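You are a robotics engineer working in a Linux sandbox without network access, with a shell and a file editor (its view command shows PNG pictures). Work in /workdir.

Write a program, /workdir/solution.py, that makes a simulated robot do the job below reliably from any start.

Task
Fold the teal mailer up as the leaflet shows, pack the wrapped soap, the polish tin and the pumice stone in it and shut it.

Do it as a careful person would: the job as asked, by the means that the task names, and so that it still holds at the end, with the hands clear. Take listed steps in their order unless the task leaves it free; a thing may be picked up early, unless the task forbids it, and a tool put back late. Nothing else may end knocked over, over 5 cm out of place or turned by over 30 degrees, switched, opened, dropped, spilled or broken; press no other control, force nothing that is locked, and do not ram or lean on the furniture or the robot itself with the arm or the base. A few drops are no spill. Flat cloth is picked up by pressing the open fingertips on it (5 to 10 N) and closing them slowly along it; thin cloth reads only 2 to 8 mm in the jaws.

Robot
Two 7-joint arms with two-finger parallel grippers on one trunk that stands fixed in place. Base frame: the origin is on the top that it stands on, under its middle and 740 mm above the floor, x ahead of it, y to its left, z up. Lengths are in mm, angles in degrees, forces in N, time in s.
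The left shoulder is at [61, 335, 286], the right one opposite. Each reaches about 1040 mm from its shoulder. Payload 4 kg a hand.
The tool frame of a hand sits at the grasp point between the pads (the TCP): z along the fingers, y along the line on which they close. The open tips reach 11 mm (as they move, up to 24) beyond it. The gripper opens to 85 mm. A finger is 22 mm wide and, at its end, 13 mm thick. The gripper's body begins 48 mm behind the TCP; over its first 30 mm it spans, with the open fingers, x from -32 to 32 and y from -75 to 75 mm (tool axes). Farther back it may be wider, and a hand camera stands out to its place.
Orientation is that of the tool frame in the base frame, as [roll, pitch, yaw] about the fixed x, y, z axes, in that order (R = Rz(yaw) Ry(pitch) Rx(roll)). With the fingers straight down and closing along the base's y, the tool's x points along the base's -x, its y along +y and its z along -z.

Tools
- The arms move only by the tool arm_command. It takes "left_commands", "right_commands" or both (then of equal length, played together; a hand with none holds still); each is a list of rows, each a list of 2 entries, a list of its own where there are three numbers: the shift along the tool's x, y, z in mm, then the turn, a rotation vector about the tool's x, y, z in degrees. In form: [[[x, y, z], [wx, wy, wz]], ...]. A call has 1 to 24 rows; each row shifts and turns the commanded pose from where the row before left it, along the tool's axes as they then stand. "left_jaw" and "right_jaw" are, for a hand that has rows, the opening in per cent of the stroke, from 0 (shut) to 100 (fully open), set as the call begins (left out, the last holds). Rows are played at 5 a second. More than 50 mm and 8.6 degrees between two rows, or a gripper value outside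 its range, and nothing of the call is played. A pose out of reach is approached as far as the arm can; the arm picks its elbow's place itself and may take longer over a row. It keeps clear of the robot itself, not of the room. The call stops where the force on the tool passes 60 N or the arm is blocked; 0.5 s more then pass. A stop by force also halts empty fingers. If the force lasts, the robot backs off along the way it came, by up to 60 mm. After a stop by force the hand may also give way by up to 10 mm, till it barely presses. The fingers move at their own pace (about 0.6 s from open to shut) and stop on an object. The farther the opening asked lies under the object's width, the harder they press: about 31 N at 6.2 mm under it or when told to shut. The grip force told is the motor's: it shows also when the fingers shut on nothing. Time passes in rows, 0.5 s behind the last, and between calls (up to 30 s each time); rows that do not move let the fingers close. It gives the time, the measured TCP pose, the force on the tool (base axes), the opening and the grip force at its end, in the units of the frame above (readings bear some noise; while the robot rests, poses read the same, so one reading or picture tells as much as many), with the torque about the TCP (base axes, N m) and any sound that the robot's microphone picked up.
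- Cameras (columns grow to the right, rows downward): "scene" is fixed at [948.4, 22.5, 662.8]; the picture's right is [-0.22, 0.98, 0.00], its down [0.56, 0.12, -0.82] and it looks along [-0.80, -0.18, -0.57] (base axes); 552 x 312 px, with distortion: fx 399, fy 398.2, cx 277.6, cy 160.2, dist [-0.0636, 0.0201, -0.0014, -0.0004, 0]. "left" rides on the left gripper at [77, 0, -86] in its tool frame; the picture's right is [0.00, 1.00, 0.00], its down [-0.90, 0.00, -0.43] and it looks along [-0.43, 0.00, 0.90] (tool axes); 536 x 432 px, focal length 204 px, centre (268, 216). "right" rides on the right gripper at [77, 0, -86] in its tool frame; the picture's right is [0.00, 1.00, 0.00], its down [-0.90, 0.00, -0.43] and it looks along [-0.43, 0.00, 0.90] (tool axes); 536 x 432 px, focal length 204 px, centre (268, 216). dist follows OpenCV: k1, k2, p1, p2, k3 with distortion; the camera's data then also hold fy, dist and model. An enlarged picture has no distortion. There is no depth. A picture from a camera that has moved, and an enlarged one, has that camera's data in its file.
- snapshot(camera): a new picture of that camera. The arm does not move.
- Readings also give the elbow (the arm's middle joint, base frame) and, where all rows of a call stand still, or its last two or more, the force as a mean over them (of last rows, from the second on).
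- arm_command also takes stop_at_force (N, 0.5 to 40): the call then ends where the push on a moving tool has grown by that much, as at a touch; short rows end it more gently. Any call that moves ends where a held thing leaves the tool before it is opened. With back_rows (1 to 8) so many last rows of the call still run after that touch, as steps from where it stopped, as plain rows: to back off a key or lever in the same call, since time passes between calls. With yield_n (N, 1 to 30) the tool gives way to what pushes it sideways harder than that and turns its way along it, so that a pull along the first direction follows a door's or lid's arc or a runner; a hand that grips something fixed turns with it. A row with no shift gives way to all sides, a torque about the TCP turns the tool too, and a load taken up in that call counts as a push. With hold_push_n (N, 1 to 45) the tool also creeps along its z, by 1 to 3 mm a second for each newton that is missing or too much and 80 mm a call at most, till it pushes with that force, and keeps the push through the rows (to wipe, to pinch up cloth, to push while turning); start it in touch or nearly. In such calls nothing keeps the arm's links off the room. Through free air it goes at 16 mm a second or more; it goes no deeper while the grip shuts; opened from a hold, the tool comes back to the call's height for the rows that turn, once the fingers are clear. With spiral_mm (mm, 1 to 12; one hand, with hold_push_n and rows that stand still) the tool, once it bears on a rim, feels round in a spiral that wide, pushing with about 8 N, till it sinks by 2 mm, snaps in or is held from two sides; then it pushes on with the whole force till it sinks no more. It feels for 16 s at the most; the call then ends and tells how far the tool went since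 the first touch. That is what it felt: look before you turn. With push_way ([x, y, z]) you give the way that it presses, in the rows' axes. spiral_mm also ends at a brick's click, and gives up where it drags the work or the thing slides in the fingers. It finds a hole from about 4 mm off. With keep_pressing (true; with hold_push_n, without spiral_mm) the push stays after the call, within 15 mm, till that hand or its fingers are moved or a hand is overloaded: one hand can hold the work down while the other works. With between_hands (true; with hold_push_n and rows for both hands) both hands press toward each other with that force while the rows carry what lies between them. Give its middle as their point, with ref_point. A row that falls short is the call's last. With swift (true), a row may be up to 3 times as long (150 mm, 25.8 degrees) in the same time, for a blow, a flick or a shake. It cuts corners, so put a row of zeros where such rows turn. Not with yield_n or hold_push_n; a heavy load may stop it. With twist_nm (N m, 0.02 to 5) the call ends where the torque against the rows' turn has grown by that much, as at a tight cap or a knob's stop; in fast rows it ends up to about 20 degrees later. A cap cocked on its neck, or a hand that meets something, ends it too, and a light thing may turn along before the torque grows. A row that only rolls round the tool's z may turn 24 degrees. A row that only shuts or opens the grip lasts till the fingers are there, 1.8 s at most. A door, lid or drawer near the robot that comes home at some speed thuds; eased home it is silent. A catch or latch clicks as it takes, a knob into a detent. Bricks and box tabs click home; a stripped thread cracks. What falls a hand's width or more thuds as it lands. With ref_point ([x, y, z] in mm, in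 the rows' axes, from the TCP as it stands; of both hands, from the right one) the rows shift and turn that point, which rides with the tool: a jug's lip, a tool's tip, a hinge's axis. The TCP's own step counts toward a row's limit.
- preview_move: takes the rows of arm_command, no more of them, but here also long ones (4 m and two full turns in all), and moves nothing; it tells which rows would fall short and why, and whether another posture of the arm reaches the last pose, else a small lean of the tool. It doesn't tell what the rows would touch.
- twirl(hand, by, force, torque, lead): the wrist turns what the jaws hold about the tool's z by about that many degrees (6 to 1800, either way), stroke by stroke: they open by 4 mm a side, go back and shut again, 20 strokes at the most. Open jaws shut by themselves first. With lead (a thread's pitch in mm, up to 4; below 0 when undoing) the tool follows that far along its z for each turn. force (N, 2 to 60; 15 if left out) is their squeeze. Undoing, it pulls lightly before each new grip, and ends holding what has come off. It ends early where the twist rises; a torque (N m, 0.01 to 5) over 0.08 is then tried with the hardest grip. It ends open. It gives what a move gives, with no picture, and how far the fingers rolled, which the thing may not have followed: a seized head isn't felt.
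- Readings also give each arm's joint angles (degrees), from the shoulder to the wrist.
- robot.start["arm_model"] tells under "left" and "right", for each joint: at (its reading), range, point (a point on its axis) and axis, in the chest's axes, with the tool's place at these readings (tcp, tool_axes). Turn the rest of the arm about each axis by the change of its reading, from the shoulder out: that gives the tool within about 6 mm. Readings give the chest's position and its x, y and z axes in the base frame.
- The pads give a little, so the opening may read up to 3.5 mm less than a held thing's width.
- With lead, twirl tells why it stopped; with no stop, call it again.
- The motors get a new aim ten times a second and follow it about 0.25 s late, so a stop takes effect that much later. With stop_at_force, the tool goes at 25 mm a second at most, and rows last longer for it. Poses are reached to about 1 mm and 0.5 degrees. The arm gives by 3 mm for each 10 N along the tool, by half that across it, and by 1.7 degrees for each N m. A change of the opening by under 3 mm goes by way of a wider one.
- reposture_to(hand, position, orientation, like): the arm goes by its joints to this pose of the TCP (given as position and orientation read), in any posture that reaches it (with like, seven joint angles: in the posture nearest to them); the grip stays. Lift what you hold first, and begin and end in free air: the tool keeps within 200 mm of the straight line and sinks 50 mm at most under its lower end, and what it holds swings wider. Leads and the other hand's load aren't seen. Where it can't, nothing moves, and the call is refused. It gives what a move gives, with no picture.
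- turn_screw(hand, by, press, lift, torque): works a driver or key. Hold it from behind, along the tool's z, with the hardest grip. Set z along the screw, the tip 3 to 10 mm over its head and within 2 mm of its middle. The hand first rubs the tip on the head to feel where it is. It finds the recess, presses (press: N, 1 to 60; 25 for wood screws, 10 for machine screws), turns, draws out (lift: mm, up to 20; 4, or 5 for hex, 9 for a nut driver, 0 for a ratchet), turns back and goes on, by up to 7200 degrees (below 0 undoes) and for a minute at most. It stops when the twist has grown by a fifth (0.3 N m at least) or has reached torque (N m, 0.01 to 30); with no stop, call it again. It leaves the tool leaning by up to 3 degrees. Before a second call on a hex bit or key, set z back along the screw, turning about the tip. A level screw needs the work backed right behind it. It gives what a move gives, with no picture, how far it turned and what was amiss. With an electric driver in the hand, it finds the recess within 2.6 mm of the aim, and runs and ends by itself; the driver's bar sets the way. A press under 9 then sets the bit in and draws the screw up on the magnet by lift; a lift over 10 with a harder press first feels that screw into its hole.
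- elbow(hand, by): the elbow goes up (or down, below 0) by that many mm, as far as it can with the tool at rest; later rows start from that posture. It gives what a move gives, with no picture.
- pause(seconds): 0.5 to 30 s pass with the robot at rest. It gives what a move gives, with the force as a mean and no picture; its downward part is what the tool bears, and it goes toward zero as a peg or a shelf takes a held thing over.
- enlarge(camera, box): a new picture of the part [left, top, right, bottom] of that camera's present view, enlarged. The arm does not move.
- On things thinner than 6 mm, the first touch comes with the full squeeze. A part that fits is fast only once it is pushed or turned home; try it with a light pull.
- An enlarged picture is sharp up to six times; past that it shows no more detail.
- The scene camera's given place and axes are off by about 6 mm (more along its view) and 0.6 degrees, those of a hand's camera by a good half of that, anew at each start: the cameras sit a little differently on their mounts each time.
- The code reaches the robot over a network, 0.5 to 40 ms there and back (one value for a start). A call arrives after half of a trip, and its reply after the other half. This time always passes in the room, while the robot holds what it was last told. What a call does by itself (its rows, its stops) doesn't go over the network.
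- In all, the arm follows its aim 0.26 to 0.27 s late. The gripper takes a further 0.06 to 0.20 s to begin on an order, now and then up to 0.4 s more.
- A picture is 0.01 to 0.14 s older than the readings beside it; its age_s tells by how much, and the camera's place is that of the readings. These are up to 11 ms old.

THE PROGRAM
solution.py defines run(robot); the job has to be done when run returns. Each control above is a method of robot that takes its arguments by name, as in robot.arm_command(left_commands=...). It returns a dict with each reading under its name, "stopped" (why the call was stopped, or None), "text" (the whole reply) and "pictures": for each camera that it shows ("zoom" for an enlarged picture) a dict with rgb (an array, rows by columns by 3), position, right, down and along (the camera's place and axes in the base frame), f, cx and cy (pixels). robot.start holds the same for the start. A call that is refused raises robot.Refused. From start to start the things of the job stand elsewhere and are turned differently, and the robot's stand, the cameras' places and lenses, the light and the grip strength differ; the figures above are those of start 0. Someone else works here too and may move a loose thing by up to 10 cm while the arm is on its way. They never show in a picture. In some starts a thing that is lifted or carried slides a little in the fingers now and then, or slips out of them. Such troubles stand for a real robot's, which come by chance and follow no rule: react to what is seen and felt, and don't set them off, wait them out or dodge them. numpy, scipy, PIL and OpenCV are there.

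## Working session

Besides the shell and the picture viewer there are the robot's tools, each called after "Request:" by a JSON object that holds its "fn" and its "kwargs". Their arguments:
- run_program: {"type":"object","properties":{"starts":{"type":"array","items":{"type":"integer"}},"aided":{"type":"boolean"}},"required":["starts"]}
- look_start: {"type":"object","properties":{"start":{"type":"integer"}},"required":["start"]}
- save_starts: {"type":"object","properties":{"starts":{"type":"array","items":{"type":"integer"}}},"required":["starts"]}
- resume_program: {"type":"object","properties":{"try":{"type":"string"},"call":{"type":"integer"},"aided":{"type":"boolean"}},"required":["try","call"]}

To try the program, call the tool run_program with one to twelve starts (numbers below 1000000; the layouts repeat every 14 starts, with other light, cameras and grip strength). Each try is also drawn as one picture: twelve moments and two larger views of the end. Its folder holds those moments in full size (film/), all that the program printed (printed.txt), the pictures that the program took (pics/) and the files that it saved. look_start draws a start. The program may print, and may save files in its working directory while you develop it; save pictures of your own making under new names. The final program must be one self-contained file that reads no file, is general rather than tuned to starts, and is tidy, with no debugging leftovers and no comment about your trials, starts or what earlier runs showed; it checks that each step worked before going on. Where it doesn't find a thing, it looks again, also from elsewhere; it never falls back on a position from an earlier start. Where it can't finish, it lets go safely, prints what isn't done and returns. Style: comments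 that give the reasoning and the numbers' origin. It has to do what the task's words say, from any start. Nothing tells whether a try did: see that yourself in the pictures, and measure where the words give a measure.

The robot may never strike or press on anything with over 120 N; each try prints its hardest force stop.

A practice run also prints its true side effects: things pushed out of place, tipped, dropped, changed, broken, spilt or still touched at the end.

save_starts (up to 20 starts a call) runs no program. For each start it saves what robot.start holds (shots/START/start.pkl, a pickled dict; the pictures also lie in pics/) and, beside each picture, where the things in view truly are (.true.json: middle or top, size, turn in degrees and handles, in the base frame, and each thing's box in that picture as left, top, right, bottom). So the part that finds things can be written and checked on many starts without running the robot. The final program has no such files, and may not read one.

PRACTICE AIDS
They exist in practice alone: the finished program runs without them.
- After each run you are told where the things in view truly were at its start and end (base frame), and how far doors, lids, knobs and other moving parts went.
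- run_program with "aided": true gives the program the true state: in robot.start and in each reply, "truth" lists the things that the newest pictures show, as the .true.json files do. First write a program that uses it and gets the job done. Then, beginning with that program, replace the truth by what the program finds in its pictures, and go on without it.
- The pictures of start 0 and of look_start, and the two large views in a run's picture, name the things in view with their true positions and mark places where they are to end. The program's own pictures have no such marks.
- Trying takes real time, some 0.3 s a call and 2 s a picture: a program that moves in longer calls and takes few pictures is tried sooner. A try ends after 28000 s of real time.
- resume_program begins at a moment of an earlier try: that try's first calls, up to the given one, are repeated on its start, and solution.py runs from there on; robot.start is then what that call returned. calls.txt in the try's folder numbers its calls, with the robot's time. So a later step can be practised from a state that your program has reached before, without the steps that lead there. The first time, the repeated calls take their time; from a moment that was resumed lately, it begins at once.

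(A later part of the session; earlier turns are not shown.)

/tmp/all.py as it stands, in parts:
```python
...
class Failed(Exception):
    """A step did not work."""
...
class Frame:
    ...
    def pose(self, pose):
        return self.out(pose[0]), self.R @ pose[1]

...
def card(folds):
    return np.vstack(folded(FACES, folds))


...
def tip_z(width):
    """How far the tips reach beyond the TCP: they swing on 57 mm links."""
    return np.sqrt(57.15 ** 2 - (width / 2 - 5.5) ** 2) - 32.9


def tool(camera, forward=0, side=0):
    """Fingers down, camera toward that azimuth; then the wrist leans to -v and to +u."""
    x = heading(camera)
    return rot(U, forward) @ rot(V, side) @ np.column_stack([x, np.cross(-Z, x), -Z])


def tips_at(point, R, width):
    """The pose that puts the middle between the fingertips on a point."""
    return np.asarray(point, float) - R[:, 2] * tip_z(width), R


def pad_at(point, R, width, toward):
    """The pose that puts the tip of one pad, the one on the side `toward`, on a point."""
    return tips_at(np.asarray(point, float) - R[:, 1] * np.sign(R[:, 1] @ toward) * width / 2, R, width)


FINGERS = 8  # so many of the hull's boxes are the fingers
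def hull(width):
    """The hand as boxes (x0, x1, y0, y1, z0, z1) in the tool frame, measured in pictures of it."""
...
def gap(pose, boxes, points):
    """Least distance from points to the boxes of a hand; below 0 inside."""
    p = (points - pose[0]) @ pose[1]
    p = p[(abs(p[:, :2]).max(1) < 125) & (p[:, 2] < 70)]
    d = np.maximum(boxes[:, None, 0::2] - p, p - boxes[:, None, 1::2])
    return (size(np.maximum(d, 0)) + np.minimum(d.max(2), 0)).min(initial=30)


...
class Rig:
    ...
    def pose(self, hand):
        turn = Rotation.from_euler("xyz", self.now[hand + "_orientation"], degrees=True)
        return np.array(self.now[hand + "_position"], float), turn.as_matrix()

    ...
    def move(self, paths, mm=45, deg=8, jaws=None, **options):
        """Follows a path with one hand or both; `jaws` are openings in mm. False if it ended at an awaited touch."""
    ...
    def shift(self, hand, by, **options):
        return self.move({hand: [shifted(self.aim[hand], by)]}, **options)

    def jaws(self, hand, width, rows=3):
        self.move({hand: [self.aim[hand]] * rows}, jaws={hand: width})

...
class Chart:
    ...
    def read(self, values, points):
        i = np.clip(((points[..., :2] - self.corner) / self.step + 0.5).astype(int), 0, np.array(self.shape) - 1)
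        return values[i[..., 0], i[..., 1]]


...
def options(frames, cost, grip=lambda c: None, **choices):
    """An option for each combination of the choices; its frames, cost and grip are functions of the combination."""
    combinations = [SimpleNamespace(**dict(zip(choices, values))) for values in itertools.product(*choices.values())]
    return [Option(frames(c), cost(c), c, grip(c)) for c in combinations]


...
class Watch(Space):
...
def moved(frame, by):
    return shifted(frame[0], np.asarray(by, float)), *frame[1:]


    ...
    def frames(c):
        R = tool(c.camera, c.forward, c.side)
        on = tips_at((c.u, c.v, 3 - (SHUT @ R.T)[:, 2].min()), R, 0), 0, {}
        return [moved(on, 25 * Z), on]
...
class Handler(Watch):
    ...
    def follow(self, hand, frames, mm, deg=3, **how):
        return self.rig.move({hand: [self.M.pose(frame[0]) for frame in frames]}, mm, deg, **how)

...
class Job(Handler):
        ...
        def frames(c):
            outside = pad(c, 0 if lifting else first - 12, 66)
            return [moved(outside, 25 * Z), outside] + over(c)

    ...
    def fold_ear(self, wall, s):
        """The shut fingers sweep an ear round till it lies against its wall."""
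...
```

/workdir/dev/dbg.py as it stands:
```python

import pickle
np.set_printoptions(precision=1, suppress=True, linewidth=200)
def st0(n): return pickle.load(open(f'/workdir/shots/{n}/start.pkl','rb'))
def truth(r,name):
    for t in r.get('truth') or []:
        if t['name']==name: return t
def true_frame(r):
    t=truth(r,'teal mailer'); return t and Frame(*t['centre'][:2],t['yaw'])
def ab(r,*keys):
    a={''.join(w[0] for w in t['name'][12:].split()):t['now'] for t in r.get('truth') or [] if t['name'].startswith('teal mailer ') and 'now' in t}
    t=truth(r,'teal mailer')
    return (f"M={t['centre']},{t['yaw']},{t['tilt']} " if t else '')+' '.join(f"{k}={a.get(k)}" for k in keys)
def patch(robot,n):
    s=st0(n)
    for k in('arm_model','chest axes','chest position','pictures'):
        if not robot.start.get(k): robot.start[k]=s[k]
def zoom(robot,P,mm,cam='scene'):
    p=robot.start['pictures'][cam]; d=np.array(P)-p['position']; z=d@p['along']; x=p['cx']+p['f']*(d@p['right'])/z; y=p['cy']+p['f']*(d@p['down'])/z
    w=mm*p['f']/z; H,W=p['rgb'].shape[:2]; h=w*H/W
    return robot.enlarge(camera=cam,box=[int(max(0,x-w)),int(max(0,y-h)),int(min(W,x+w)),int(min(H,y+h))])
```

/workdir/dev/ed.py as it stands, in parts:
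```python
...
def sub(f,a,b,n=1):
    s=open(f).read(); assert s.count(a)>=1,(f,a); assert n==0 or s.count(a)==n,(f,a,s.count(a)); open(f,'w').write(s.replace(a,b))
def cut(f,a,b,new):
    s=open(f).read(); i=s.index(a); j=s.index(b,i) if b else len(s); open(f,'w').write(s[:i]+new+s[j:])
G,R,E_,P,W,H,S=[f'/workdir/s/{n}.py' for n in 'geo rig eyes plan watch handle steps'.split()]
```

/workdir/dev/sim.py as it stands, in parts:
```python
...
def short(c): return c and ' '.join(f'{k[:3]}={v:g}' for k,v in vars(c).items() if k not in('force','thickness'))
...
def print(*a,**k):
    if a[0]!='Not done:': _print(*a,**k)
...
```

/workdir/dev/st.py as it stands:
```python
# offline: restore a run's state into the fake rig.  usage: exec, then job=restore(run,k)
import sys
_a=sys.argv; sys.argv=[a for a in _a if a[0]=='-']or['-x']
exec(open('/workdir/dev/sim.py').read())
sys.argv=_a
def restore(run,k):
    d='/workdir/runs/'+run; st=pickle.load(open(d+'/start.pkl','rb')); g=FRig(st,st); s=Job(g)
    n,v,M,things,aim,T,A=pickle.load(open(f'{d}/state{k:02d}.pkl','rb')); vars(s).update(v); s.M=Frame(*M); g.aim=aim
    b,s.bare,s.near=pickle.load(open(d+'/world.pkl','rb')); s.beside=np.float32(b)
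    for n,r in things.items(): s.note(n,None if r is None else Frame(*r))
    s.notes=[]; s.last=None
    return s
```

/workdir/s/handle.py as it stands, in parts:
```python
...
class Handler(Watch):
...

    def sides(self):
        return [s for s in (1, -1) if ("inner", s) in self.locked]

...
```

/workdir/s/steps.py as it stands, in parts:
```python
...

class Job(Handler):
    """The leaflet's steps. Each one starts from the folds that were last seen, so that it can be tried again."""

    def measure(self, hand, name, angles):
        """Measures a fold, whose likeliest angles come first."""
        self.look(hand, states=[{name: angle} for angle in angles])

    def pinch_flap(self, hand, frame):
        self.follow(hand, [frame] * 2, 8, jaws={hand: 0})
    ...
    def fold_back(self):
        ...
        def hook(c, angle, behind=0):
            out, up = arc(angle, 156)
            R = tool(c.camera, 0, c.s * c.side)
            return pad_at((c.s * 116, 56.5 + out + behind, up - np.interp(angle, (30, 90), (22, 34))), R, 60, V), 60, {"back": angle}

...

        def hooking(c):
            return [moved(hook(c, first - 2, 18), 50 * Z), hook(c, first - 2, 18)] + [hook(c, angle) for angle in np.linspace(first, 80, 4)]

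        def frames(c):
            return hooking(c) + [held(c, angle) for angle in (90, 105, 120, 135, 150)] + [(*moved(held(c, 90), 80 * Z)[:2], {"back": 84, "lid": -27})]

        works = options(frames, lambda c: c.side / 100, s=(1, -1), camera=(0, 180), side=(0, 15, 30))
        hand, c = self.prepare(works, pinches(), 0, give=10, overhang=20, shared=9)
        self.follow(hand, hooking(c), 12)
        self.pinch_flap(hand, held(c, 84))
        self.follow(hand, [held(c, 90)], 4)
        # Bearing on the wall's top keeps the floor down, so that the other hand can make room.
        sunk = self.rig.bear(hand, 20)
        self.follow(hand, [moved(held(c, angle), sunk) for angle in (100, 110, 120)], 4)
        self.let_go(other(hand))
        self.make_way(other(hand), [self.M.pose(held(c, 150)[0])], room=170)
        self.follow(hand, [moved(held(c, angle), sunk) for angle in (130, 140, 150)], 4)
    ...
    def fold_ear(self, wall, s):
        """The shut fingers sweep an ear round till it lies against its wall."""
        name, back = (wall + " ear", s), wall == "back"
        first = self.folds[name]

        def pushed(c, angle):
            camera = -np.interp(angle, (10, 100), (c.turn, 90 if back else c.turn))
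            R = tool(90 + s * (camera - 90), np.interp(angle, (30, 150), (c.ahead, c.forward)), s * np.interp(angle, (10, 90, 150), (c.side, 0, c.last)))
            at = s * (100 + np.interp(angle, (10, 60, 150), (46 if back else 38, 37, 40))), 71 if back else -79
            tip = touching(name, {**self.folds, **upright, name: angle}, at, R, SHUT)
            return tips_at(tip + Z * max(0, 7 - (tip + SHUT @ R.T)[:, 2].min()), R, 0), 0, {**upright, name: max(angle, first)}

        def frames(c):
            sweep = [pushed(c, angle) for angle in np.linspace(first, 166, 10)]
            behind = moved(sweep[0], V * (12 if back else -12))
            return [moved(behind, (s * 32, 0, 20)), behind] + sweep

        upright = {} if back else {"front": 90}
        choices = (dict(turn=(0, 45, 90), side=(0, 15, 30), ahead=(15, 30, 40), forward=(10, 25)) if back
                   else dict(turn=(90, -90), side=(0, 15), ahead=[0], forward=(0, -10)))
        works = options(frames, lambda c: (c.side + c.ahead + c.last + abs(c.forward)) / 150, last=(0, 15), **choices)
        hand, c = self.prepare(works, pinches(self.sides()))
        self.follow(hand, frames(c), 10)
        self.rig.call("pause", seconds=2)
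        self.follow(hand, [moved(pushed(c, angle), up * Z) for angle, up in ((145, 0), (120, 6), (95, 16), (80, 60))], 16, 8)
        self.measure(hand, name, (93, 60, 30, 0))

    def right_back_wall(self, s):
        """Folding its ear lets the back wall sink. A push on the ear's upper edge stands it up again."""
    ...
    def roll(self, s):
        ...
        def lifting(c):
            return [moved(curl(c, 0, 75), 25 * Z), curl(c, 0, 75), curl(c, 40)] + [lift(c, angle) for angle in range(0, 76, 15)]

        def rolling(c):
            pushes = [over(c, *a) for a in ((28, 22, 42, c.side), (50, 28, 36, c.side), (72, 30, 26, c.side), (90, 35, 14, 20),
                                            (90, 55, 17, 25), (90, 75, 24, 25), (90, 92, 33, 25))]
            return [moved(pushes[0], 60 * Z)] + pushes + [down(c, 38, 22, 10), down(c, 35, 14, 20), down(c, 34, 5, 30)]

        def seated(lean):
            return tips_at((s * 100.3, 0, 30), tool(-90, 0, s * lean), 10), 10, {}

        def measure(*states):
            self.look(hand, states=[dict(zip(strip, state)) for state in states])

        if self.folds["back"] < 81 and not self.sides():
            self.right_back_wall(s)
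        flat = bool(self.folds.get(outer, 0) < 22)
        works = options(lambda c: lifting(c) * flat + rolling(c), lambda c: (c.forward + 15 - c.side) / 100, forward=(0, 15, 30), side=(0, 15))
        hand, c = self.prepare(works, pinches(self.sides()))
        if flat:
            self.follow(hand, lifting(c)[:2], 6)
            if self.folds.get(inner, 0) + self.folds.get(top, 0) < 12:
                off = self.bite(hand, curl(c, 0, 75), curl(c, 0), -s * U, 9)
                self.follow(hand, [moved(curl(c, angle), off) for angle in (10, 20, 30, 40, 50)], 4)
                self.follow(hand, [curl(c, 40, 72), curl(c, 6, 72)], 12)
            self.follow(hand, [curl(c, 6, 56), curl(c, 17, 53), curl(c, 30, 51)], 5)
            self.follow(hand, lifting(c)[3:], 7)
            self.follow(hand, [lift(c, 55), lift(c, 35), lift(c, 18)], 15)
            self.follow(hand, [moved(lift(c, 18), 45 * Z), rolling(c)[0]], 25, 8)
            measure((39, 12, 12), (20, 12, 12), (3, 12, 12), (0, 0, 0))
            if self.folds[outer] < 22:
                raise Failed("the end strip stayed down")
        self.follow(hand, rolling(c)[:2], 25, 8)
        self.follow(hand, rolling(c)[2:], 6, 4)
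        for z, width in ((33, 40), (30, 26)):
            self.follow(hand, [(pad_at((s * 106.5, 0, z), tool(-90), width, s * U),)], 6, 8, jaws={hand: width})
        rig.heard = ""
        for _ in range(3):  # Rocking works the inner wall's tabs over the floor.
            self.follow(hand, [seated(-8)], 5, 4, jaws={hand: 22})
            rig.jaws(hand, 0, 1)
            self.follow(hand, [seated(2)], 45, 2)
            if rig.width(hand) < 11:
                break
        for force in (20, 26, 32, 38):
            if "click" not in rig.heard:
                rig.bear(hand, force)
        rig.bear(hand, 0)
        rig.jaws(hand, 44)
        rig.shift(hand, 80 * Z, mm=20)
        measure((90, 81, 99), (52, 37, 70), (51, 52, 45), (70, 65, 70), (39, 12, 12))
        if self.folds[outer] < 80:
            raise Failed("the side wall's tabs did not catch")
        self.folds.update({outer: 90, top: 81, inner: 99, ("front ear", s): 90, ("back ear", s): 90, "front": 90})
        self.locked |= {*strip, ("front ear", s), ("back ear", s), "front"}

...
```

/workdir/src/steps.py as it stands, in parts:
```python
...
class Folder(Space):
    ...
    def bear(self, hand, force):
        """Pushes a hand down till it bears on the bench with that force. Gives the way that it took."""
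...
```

```bash
cd /workdir; W=150 ./lg 063_start11 9 11 | grep -v "elbow\| bear \| take \| bite " | cut -c1-150 | head -75; W=150 ./lg 063_start11 7 7 | grep -v "elbow\| bear \| take "
```

```text
=== 9 roll the first side wall call 279 t 361 cpu 38
 plan 0.10 at [ 291.5 -106.6 75.1] stay left [tur=0 sid=0 for=10] hold [u=-70 v=-56.5 cam=180 for=0 sid=0] 0.2s
 look#286 [ 292.7 -106.3 75.1] [-1,0],-0.1 share 0.96 fw=93/90 rfe=94/92 lfe=-13/-13 bw=76/74 rbe=94/90 lbe=-19/-18 l=-30/-29 rlw=-11/-13 0.2s
287 369s right_back_wall L[100,8,48] F[0,0,4] w0.0 (rF[0,1,12]) [-1,1],-0.1 bw=92 
288 370s right_back_wall L[100,9,77] F[0,0,0] w0.0 (rF[0,0,12]) [-1,0],-0.1 rbe=89 bw=85 
 look#290 [ 293.1 -106.7 74.9] [-1,1],0.1 share 0.96 fw=93/90 rfe=94/92 lfe=-13/-13 bw=86/85 rbe=94/89 lbe=-19/-18 l=-31/-29 rlw=-11/-13 0.1s
 plan 0.84 at [322.8 -96. 90. ] left [for=0 sid=15] hold [u=-70 v=-56.5 cam=180 for=0 sid=-15] 0.9s
297 378s bring R[-37,-97,25] F[0,-1,1] w2.8 [17,-24],15.1 bw=82 
 look#299 [320.8 -98.1 90. ] [1,0],-0.0 share 0.90 fw=95/90 rfe=94/92 lfe=-11/-13 bw=83/82 rbe=94/89 lbe=-18/-18 l=-30/-29 rlw=-12/-13 0.1s
 plan 0.40 at [320.8 -98.1 90. ] stay left [for=0 sid=15] hold [u=-70 v=-56.5 cam=180 for=0 sid=-15] 0.2s
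300 380s let_go R[-70,-57,27] F[0,0,1] w43.9 [1,0],-0.0 fw=77 
301 381s let_go R[-71,-56,87] F[0,0,1] w43.9 [1,0],-0.0 
 look#306 [320.5 -98.9 90.1] [2,-1],-0.1 share 0.91 fw=81/77 rfe=94/92 lfe=-12/-13 bw=84/82 rbe=93/89 lbe=-17/-18 l=-30/-29 rlw=-12/-13 0.1s
 look#316 [319.8 -96.6 90.1] [0,0],-0.1 share 0.95 fw=90/90 rfe=94/92 lfe=-12/-13 bw=82/81 rbe=94/89 lbe=-17/-18 l=-30/-29 rlw=-12/-13 0.2s
317 392s roll L[216,-28,3] F[0,-1,3] w55.1 (rF[1,2,13]) [0,0],-0.1 
322 402s roll L[178,-27,52] F[5,1,4] w55.0 (rF[-7,1,12]) [-4,-1],-0.1 riw=38 rwt=14 
323 403s roll L[211,-27,9] F[0,0,0] w54.6 (rF[1,0,13]) [-1,-2],-0.1 riw=13 rwt=-1 
324 406s roll L[187,-27,28] F[3,0,1] w55.0 (rF[-3,0,17]) [-3,-3],-0.1 riw=31 rwt=9 
325 411s roll L[78,-22,101] F[1,0,0] w54.5 (rF[0,-1,12]) [-2,-3],-0.1 riw=34 row=73 
326 412s roll L[60,-20,101] F[1,-1,0] w54.5 (rF[-1,0,12]) [-2,-3],-0.1 riw=29 rwt=7 row=86 
327 415s roll L[158,-28,65] F[-1,0,1] w54.6 (rF[0,0,13]) [-2,-3],-0.1 riw=20 rwt=1 row=39 
328 417s roll L[241,1,98] F[0,1,0] w54.6 (rF[-1,-1,12]) [-2,-3],-0.1 
 look#330 [323. -98.9 89.9] [0,0],0.1 share 0.95 fw=90/91 rfe=94/92 lfe=-13/-13 bw=81/81 rbe=94/89 lbe=-19/-18 l=-29/-29 rlw=-11/-13 row=38/39 rwt=11/
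331 418s roll L[243,2,39] F[0,0,0] w54.6 (rF[0,-1,12]) [0,0],0.1 
332 424s roll L[124,1,75] F[2,0,0] w54.6 (rF[-1,-1,11]) [0,0],0.1 rwt=8 riw=29 row=90 rbe=90 
333 427s roll L[80,1,39] F[1,0,3] w55.6 (rF[-1,0,11]) [0,1],0.1 riw=51 rwt=70 rbe=93 
334 428s roll L[87,1,34] F[0,0,0] w40.5 (rF[-2,-2,8]) [1,0],0.1 riw=63 rwt=72 row=88 rbe=90 
335 430s roll L[93,1,31] F[2,-1,2] w24.1 (rF[-1,0,10]) [1,0],0.1 rwt=76 riw=80 
336 431s roll L[100,0,31] F[-1,-1,1] w21.7 (rF[0,-1,9]) [1,0],0.1 riw=91 
337 433s roll L[101,0,33] F[6,1,5] w11.7 (rF[-2,-1,10]) [0,0],0.1 rwt=65 riw=115 row=90 rfe=90 
338 434s roll L[100,0,32] F[0,1,3] w9.3 (rF[-1,0,11]) [0,0],0.1 rwt=60 riw=120 
355 448s roll L[100,0,24] F[-1,0,0] w44.5 (rF[1,0,8]) [2,1],0.1 row=88 riw=97 rwt=57 
356 449s roll L[101,0,104] F[-1,1,0] w44.5 (rF[2,-1,8]) [2,1],0.1 riw=70 rwt=40 rbe=86 row=52 
 look#358 [321.7 -97.8 89.9] [1,0],0.1 share 0.96 fw=90/90 rfe=94/90 lfe=-13/-13 bw=82/82 rbe=94/86 lbe=-19/-18 l=-29/-29 rlw=-11/-13 row=52/52 rwt=38
FAILED the side wall's tabs did not catch
359 452s recover L[100,-1,178] F[0,0,0] w44.5 (rF[1,0,7]) [0,0],0.1 
360 454s recover R[-71,-57,28] F[0,-1,0] w43.9 [0,0],0.1 fw=77 
361 456s recover R[-82,-55,99] F[0,0,-1] w43.9 [0,0],0.1 
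 look#400 [321.9 -97.8 89.7] [0,0],0.3 share 0.90 fw=81/77 rfe=94/90 lfe=-14/-13 bw=81/82 rbe=94/86 lbe=-18/-18 l=-27/-30 rlw=-12/-13 row=52/52 rwt=41
=== 10 roll the first side wall call 400 t 482 cpu 49
 plan 0.35 at [321.9 -97.8 89.7] stay left [tur=0 sid=0 for=10] hold [u=-70 v=-56.5 cam=0 for=0 sid=0] 0.2s
 look#407 [322.1 -98.3 89.9] [0,0],0.1 share 0.92 fw=80/77 rfe=94/90 lfe=-14/-13 bw=82/82 rbe=94/86 lbe=-16/-18 l=-27/-30 rlw=-12/-13 row=52/52 rwt=41
 look#418 [323.1 -99.2 90. ] [0,1],-0.0 share 0.95 fw=93/90 rfe=94/90 lfe=-13/-12 bw=81/80 rbe=94/86 lbe=-15/-18 l=-29/-30 rlw=-12/-13 row=52/52 rwt=4
419 508s right_back_wall L[91,16,64] F[-6,14,37] w0.1 (rF[-1,1,13]) [2,-3],-1.0 riw=83 rwt=33 rbe=108 row=62 
420 509s right_back_wall L[100,9,76] F[0,0,0] w0.1 (rF[-1,0,14]) [1,-1],-0.0 riw=73 rwt=37 rbe=91 row=54 
 look#422 [325.2 -98.4 89.8] [0,1],0.2 share 0.95 fw=93/90 rfe=94/90 lfe=-13/-12 bw=82/81 rbe=94/91 lbe=-15/-18 l=-31/-30 rlw=-12/-13 row=54/54 rwt=39
 plan 0.22 at [325.2 -98.4 89.8] stay left [for=15 sid=15] hold [u=-70 v=-56.5 cam=0 for=0 sid=0] 0.2s
 look#427 [322.9 -99.2 90.1] [1,-1],-0.1 share 0.92 fw=93/90 rfe=94/90 lfe=-15/-12 bw=82/81 rbe=94/90 lbe=-18/-18 l=-29/-30 rlw=-11/-13 row=51/52 rwt=
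428 515s roll L[242,3,36] F[0,0,-1] w54.5 (rF[1,-1,11]) [1,-1],-0.1 
429 520s roll L[124,4,74] F[0,-1,0] w54.5 (rF[1,0,13]) [1,-1],-0.1 
430 524s roll L[80,2,36] F[2,-1,0] w54.5 (rF[1,0,12]) [0,-1],-0.1 riw=78 rwt=46 row=87 
431 525s roll L[86,1,34] F[1,-1,0] w39.9 (rF[-1,0,14]) [-1,-1],-0.1 riw=87 rwt=50 
432 527s roll L[92,1,30] F[1,0,0] w26.3 (rF[0,-1,12]) [-1,-1],-0.1 rwt=56 riw=98 row=89 
433 528s roll L[99,1,30] F[-1,0,0] w22.5 (rF[1,0,12]) [0,-1],-0.1 rwt=59 riw=107 
434 529s roll L[101,2,32] F[7,1,4] w12.1 (rF[-1,0,13]) [0,-1],-0.1 riw=120 row=90 
435 531s roll L[100,1,30] F[-1,0,2] w9.2 (rF[0,0,14]) [0,-1],-0.1 
447 541s roll L[100,1,31] F[-1,0,0] w43.9 (rF[1,-1,10]) [0,-1],-0.1 rwt=54 riw=96 row=88 rbe=89 
448 542s roll L[99,1,112] F[0,-1,1] w43.9 (rF[-1,0,10]) [0,-1],-0.1 riw=72 rwt=40 rbe=86 row=52 
 look#450 [323.7 -99.1 90.3] [0,0],-0.3 share 0.94 fw=93/90 rfe=94/90 lfe=-14/-12 bw=82/82 rbe=94/86 lbe=-18/-18 l=-29/-30 rlw=-11/-13 row=52/52 rwt=3
FAILED the side wall's tabs did not catch
451 544s recover L[101,2,186] F[1,-1,0] w43.9 (rF[-1,0,8]) [0,0],-0.3 
452 546s recover R[-68,-56,25] F[0,1,1] w44.1 [0,1],-0.3 fw=77 
453 548s recover R[-69,-55,94] F[0,0,0] w44.1 [0,1],-0.3 l=-30 
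 look#490 [323.5 -98.9 90.2] [0,0],-0.2 share 0.91 fw=81/77 rfe=95/90 lfe=-13/-12 bw=80/81 rbe=95/86 lbe=-16/-18 l=-28/-30 rlw=-12/-13 row=53/52 rwt=4
=== 11 roll the first side wall call 490 t 574 cpu 55
 plan 0.35 at [323.5 -98.9 90.2] stay left [tur=0 sid=0 for=10] hold [u=-70 v=-56.5 cam=0 for=0 sid=0] 0.1s
 look#496 [323.4 -99.5 90.4] [1,0],-0.4 share 0.91 fw=80/77 rfe=95/90 lfe=-13/-12 bw=81/81 rbe=95/86 lbe=-14/-18 l=-28/-30 rlw=-12/-13 row=52/52 rwt=4
 look#508 [ 325. -102.1 90.4] [0,1],-0.4 share 0.94 fw=93/90 rfe=95/90 lfe=-13/-12 bw=80/79 rbe=95/86 lbe=-14/-18 l=-30/-30 rlw=-12/-13 row=52/51 rwt=
509 600s right_back_wall L[91,14,64] F[-6,13,40] w0.0 (rF[2,-3,9]) [2,-4],-1.4 riw=82 rwt=35 rbe=111 row=62 
510 601s right_back_wall L[100,9,75] F[0,-1,0] w0.0 (rF[1,-2,10]) [1,-1],-0.4 riw=74 rwt=36 rbe=91 row=53 
 look#512 [ 326.8 -101.9 90.3] [1,1],-0.3 share 0.95 fw=93/90 rfe=95/90 lfe=-13/-12 bw=81/80 rbe=95/91 lbe=-14/-18 l=-31/-30 rlw=-12/-13 row=54/53 rwt
 plan 0.52 at [ 326.8 -101.9 90.3] stay left [for=0 sid=15] hold [u=-70 v=-56.5 cam=0 for=0 sid=0] 0.4s
 look#519 [ 325.2 -102.8 90.5] [1,0],0.5 share 0.92 fw=93/90 rfe=95/90 lfe=-14/-12 bw=81/80 rbe=95/90 lbe=-18/-18 l=-29/-30 rlw=-11/-13 row=51/52 rwt=
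520 609s roll L[241,0,37] F[0,0,0] w53.7 (rF[1,1,13]) [1,-1],0.5 
521 614s roll L[125,0,73] F[0,1,0] w53.7 (rF[1,0,11]) [1,0],0.5 
=== 7 fold the first back ear call 193 t 249 cpu 20
 plan 1.23 at [296.8 -96. 75. ] left [las=15 tur=0 sid=30 ahe=15 for=10] hold [u=-70 v=-56.5 cam=180 for=0 sid=0] 7.0s
195 262s bring R[-93,3,27] F[1,-1,3] w2.9 [-5,-5],-44.6 bw=74 lbe=-18 
 look#197 [292.8 -96.1 75.1] [0,0],-0.1 share 0.92 fw=94/90 rfe=93/92 lfe=-11/-13 bw=79/74 rbe=-18/-20 lbe=-17/-18 l=-34/-31 0.1s
 plan 0.89 at [292.8 -96.1 75.1] stay left [las=15 tur=90 sid=30 ahe=15 for=10] hold [u=-70 v=-56.5 cam=180 for=0 sid=0] 2.3s
 look#206 [293.2 -94.6 74.9] [-1,-1],0.1 share 0.91 fw=94/90 rfe=93/92 lfe=-13/-13 bw=74/73 rbe=-19/-19 lbe=-17/-18 l=-32/-31 0.1s
207 278s fold_ear L[130,28,27] F[41,15,10] w0.0 (rF[-32,-14,20]) [-13,-8],0.1,tilt4 rbe=36 row=-16 rwt=11 fw=92 riw=2 rlw=-4 low=4 bw=114 
208 280s fold_ear L[102,50,20] F[47,16,14] w0.0 (rF[-25,-14,9]) [-24,-5],3.1,tilt2 row=-9 rwt=6 rlw=-6 bw=104 
209 282s fold_ear L[101,50,20] F[47,18,13] w0.0 R[-81,-64,23] F[-26,-15,9] w3.4 [-24,-5],3.1,tilt2 rbe=39 
210 285s fold_ear L[132,28,86] F[-1,0,0] w0.0 (rF[0,-3,10]) [-11,-2],0.1,tilt5 rbe=19 rlw=-13 row=-6 rwt=1 bw=85 
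 look#212 [289.6 -95.2 77.8] [-10,-5],-2.8,tilt5 share 0.67 fw=94/90 rfe=93/92 lfe=-12/-13 bw=73/85 rbe=30/19 lbe=-16/-18 l=-33/-31 0.2s
FAILED it did not hold
213 288s recover L[137,10,159] F[0,0,0] w0.0 (rF[0,-1,12]) [-10,-5],-1.8,tilt5 
214 290s recover R[-72,-59,27] F[0,0,0] w44.0 [-11,-4],-1.8 fw=77 low=0 l=-28 
215 292s recover R[-73,-57,98] F[0,0,1] w44.0 [-11,-4],-1.8 
 look#253 [ 291. -107.1 75.6] [0,0],0.4 share 0.88 fw=81/77 rfe=94/92 lfe=-13/-13 bw=82/84 rbe=28/19 lbe=-19/-18 l=-26/-28 rlw=-12/-13 4.3s
```

```bash
cd /workdir; cp -r s backup/s_$(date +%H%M); cat dev/lk.py | head -40; grep -h "fold_ear" runs/06[23]*/log.txt | awk '{print $5}' | head -60 | tr '\n' ' '; echo; grep -h -A3 "=== .* back ear" runs/06[23]*/log.txt | grep plan | cut -c1-130
```

```text
# offline: how well do saved looks tell hypotheses apart
import sys,glob,time
src=''.join(open(f'/workdir/s/{f}.py').read() for f in ('geo','rig','eyes','plan','watch','handle','steps'))
exec(compile(src,'/tmp/all.py','exec')); exec(open('/workdir/dev/dbg.py').read())
KEY={'front':'fw','back':'bw','lid':'l','tuck':'tf'}
for s_,c_ in((1,'r'),(-1,'l')):
    for n_,k_ in(('front ear','fe'),('back ear','be'),('outer','ow'),('top','wt'),('inner','iw'),('wing','lw')): KEY[n_,s_]=c_+k_
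def load(run,n):
    d=pickle.load(open(f'/workdir/runs/{run}/look{n:04d}.pkl','rb')); st=pickle.load(open(f'/workdir/runs/{run}/start.pkl','rb'))
    g=Rig(SimpleNamespace(start=st)); views=[]
    for _,cam,pic,now,tr in d['raw']:
        g.now=now; views.append(View(cam,dict(pic,rgb=cv2.imdecode(pic['rgb'],1)),d['mounts'][cam],g.parts(cam)))
    A={''.join(w[0] for w in n[12:].split()):t['now'] for n,t in d['T'].items() if n.startswith('teal mailer ') and 'now' in t}
    t=d['T']['teal mailer']
    return SimpleNamespace(d=d,views=views,rig=g,M=Frame(*d['after'][0]),folds=d['after'][1],true={k:A.get(v,0) for k,v in KEY.items()},TM=Frame(*t['centre'][:2],t['yaw']))
def draw(views,M,folds,out,scale=1.5):
    ims=[]
    for v in views:
        im=cv2.resize(np.uint8(v.rgb*(0.6+0.4*v.open[...,None])),None,fx=scale,fy=scale)
        for c in shape_of(M,folds)[1]: cv2.polylines(im,[np.int32(v.project(c[:len(c)//2])*scale)],True,(255,255,0),1)
        ims.append(im)
    H=max(i.shape[0] for i in ims); cv2.imwrite(out,np.hstack([np.pad(i,((0,H-i.shape[0]),(0,0),(0,0))) for i in ims])[...,::-1])
if __name__=='__main__':
    run=sys.argv[1]
    for n in map(int,sys.argv[2:]):
        L=load(run,n); print('look',n); t=time.time()
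        for name in ('front','back','lid',('front ear',1),('back ear',1),('front ear',-1),('back ear',-1),('outer',1)):
            an=np.arange(-30,111,20); m=np.array([[mismatch([v],L.M,{**L.folds,name:a}) for a in an] for v in L.views]); m0=np.array([mismatch([v],L.M,L.folds) for v in L.views])
            print(f'{KEY[name]:4} true {L.true[name]:4.0f}',*(m-m0[:,None]).round(1))
        print(m0,time.time()-t); draw(L.views,L.M,L.folds,f'/tmp/l{n}.png')
F[0,1,0] F[0,0,-1] F[0,0,1] F[0,0,0] F[-1,0,0] F[0,-1,-1] F[0,0,0] F[1,-1,-1] F[0,0,0] F[0,0,0] F[0,0,0] F[0,0,0] F[1,0,0] F[0,0,1] F[0,-1,0] F[0,0,-1] F[-1,-1,0] F[0,0,-1] F[0,-1,0] F[0,0,1] F[0,1,0] F[0,-1,0] F[41,15,10] F[47,16,14] F[47,18,13] F[-1,0,0] F[1,0,0] F[0,0,0] F[0,-1,1] F[0,0,1] R[-66,-32,24] F[-1,0,10] R[-131,-23,84] R[-143,37,18] R[-67,37,18] F[0,2,11] R[-133,27,80] F[1,0,0] F[0,1,0] F[-1,0,0] F[0,-1,0] F[1,-1,1] F[1,0,0] F[1,-1,0] F[0,0,0] 
   plan 1.02 at [323.5 -72.9  90. ] stay left [las=15 tur=90 sid=30 ahe=40 for=10] hold [u=-70 v=-56.5 cam=180 for=0 sid=0] 9.1s
   plan 1.07 at [324.2 -73.5  90. ] stay left [las=15 tur=90 sid=30 ahe=30 for=10] hold [u=-70 v=-56.5 cam=180 for=0 sid=0] 13.8s
   plan 1.07 at [324.8 -74.3  89.7] stay left [las=0 tur=90 sid=30 ahe=30 for=10] hold [u=-70 v=-56.5 cam=0 for=0 sid=-15] 12.0s
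   plan 1.01 at [327.8 -75.1  89.5] stay left [las=15 tur=90 sid=30 ahe=30 for=25] hold [u=-70 v=-56.5 cam=180 for=0 sid=0] 7.8s
   plan 1.23 at [296.8 -96.   75. ]  left [las=15 tur=0 sid=30 ahe=15 for=10] hold [u=-70 v=-56.5 cam=180 for=0 sid=0] 7.0s
   plan 0.62 at [ 291.  -107.1   75.6] stay left [las=15 tur=0 sid=15 ahe=15 for=10] hold [u=-70 v=-56.5 cam=180 for=0 sid=0] 2.0s
   plan 1.66 at [322.8   0.   90. ]  right [las=15 tur=45 sid=30 ahe=40 for=10] hold [u=100.3 v=0 cam=-90 for=0 sid=0] 10.8s
   plan 1.09 at [ 258.1 -145.1   89.4] stay left [las=15 tur=90 sid=30 ahe=40 for=10] hold [u=-70 v=-56.5 cam=180 for=0 sid=0] 2.9
```

```bash
cd /workdir; cat > /tmp/t.py <<'F'
exec(open('/workdir/dev/st.py').read())
job=restore('063_start11',7); job.folds.update(back=74,lid=-31); job.folds['wing',1]=-12
def ch(works,*a,**kw):
    for o in works:
        c=o.choice
        if c.last==15 and c.forward==10: print(short(c),*[int(gap(pose, hull(width)[FINGERS:], card({**job.folds, **folds}))) for pose, width, folds in o.frames],'|',*[int(gap(pose, hull(width)[FINGERS:], card({**job.folds, **folds,'back':86}))) for pose, width, folds in o.frames[3:]])
    raise Failed('x')
job.choose=ch
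try: job.fold_ear('back',1)
except Failed: pass
F
OMP_NUM_THREADS=1 python3 /tmp/t.py 2>&1 | cut -c7-200
```

```text
 tur=0 sid=0 ahe=15 for=10 -2 -13 -10 -2 1 0 6 12 17 21 22 20 | -12 -4 5 7 14 18 18 15 9
 tur=0 sid=0 ahe=30 for=10 2 -10 -8 -8 0 0 -2 12 18 20 21 20 | -7 3 2 -2 15 18 19 15 9
 tur=0 sid=0 ahe=40 for=10 3 -7 -5 -5 0 3 -7 10 15 18 21 20 | -7 0 0 -7 10 15 18 15 9
 tur=0 sid=15 ahe=15 for=10 8 -12 -5 4 4 5 9 12 17 21 22 20 | -1 4 8 11 14 18 18 15 9
 tur=0 sid=15 ahe=30 for=10 15 -5 -6 0 2 6 0 13 18 20 21 20 | -1 3 3 0 15 18 19 15 9
 tur=0 sid=15 ahe=40 for=10 15 -6 -7 0 3 6 -5 11 15 18 21 20 | 1 3 3 -5 11 15 18 15 9
 tur=0 sid=30 ahe=15 for=10 28 -1 -1 13 11 11 11 13 17 21 22 20 | 11 11 13 14 15 18 18 15 9
 tur=0 sid=30 ahe=30 for=10 27 -1 -3 10 11 10 2 13 18 20 21 20 | 7 10 10 2 15 18 19 15 9
 tur=0 sid=30 ahe=40 for=10 19 1 -5 1 8 12 -3 11 15 18 21 20 | 1 8 9 -3 11 15 18 15 9
 tur=45 sid=0 ahe=15 for=10 2 -11 -4 -1 1 0 6 12 17 21 22 20 | -13 1 4 6 13 18 18 15 9
 tur=45 sid=0 ahe=30 for=10 5 -2 -3 -2 -3 0 4 12 18 20 21 20 | -5 3 4 6 15 18 19 15 9
 tur=45 sid=0 ahe=40 for=10 5 -3 -5 -4 -4 -1 3 13 15 18 21 20 | 0 0 4 3 13 15 18 15 9
 tur=45 sid=15 ahe=15 for=10 10 -10 -4 2 2 6 9 12 17 21 22 20 | -3 5 7 9 14 18 18 15 9
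 tur=45 sid=15 ahe=30 for=10 13 -3 -4 0 0 2 7 13 18 20 21 20 | 5 6 3 10 16 18 19 15 9
 tur=45 sid=15 ahe=40 for=10 16 1 -3 -5 -1 0 4 13 15 18 21 20 | 0 4 5 4 13 15 18 15 9
 tur=45 sid=30 ahe=15 for=10 17 -1 1 12 10 11 11 13 17 21 22 20 | 9 11 12 13 14 18 18 15 9
 tur=45 sid=30 ahe=30 for=10 22 1 -2 3 7 8 10 13 18 20 21 20 | 6 6 9 13 16 18 19 15 9
 tur=45 sid=30 ahe=40 for=10 24 0 -5 0 8 9 5 13 15 18 21 20 | 5 4 7 5 13 15 18 15 9
 tur=90 sid=0 ahe=15 for=10 -4 -8 -7 -4 0 1 5 12 17 21 22 20 | -8 -8 3 7 12 18 18 15 9
 tur=90 sid=0 ahe=30 for=10 0 -5 -5 -3 0 2 4 12 18 20 21 20 | -7 -3 7 6 15 18 19 15 9
 tur=90 sid=0 ahe=40 for=10 0 -4 -4 -3 -2 0 4 13 15 18 21 20 | -8 0 4 6 16 15 18 15 9
 tur=90 sid=15 ahe=15 for=10 6 -4 -1 3 3 5 8 12 17 21 22 20 | -5 5 8 9 13 18 18 15 9
 tur=90 sid=15 ahe=30 for=10 5 0 -2 1 3 1 8 13 18 20 21 20 | 0 10 4 10 15 18 19 15 9
 tur=90 sid=15 ahe=40 for=10 7 1 -5 0 1 0 8 13 15 18 21 20 | 2 7 2 9 16 15 18 15 9
 tur=90 sid=30 ahe=15 for=10 19 2 3 12 10 10 11 13 17 21 22 20 | 6 12 12 12 13 18 18 15 9
 tur=90 sid=30 ahe=30 for=10 15 2 2 8 8 9 11 13 18 20 21 20 | 11 8 10 13 16 18 19 15 9
 tur=90 sid=30 ahe=40 for=10 16 1 0 4 8 8 11 14 15 18 21 20 | 10 4 7 12 16 15 18 15 9
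```

```bash
cd /workdir; cat > /tmp/p1.py <<'F'
exec(open('dev/ed.py').read())
sub(H,'''    def sides(self):''','''    def ease(self, hand, frames, mm, deg=3, **how):
        """Follows frames that fold card. A crease takes under 5 N, so that a greater push means a jam."""
        if not self.follow(hand, frames, mm, deg, stop_at_force=22, **how):
            raise Failed("the card jams")

    def sides(self):''')
sub(S,'''class Job(Handler):''','''def hooking(frame, edge):
    """Frames that bring one pad down behind a flap with its upper edge at `edge`, and draw it forward to where `frame` pinches it."""
    (p, R), width, folds = frame
    end = p + R[:, 2] * tip_z(width)
    start = np.array([end[0], max(end[1], edge[1]) + 14, min(end[2], edge[2] - 18)])
    return [(pad_at(point, R, 60, V), 60, state) for point, state in ((start + 55 * Z, {}), (start, {}), (end, folds))]


def lid_at(slope):
    return {"back": 84, "lid": slope - 84}


class Job(Handler):''')
sub(S,'''        def hooking(c):
            return [moved(hook(c, first - 2, 18), 50 * Z), hook(c, first - 2, 18)] + [hook(c, angle) for angle in np.linspace(first, 80, 4)]

        def frames(c):
            return hooking(c) +''','''        def raising(c):
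            return [moved(hook(c, first - 2, 18), 50 * Z), hook(c, first - 2, 18)] + [hook(c, angle) for angle in np.linspace(first, 80, 4)]

        def frames(c):
            return raising(c) +''')
sub(S,'self.follow(hand, hooking(c), 12)','self.follow(hand, raising(c), 12)')
sub(S,'self.follow(hand, frames(c), 10)','self.ease(hand, frames(c), 10)')
sub(S,'''        def seated(lean):
            return tips_at((s * 100.3, 0, 30), tool(-90, 0, s * lean), 10), 10, {}
''','''        def seated(z):
            """Astride the wall, and leaning so far that the palm comes down on its top before the tips reach the floor."""
            return tips_at((s * 100.3, 28, z), tool(-90, 38), 10), 10, {outer: 90, top: 81, inner: 99}
''')
sub(S,'''        if self.folds["back"] < 81 and not self.sides():
            self.right_back_wall(s)
        flat = bool(self.folds.get(outer, 0) < 22)
        works = options(lambda c: lifting(c) * flat + rolling(c), lambda c: (c.forward + 15 - c.side) / 100, forward=(0, 15, 30), side=(0, 15))
''','''        flat = bool(self.folds.get(outer, 0) < 22)
        if flat and self.folds["back"] < 81 and not self.sides():
            self.right_back_wall(s)
        works = options(lambda c: lifting(c) * flat + rolling(c) + [seated(32)], lambda c: (c.forward + 15 - c.side) / 100, forward=(0, 15, 30), side=(0, 15))
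''')
cut(S,'''        rig.heard = ""
        for _ in range(3):''','''        measure((90, 81, 99)''','''        self.follow(hand, [seated(32)], 6, 5, jaws={hand: 22})
        rig.jaws(hand, 0)
        rig.jaws(hand, 8)  # a light grip, in which the wall can slide
        rig.heard = ""
        rig.move({hand: [self.M.pose(seated(10)[0])]}, 4, stop_at_force=16)
        for force in (28, 35, 42):  # the tabs go in at about 35 N
            if "click" not in rig.heard:
                rig.bear(hand, force)
        rig.bear(hand, 0)
        rig.jaws(hand, 44)
        rig.shift(hand, -80 * rig.aim[hand][1][:, 2], mm=20)
''')
F
python3 /tmp/p1.py; cat dev/ed.py; grep -n "measure((90" -B3 -A2 s/steps.py
```

```text
import re
def sub(f,a,b,n=1):
    s=open(f).read(); assert s.count(a)>=1,(f,a); assert n==0 or s.count(a)==n,(f,a,s.count(a)); open(f,'w').write(s.replace(a,b))
def cut(f,a,b,new):
    s=open(f).read(); i=s.index(a); j=s.index(b,i) if b else len(s); open(f,'w').write(s[:i]+new+s[j:])
G,R,E_,P,W,H,S=[f'/workdir/s/{n}.py' for n in 'geo rig eyes plan watch handle steps'.split()]
264-        rig.bear(hand, 0)
265-        rig.jaws(hand, 44)
266-        rig.shift(hand, -80 * rig.aim[hand][1][:, 2], mm=20)
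267:        measure((90, 81, 99), (52, 37, 70), (51, 52, 45), (70, 65, 70), (39, 12, 12))
268-        if self.folds[outer] < 80:
269-            raise Failed("the side wall's tabs did not catch")
```

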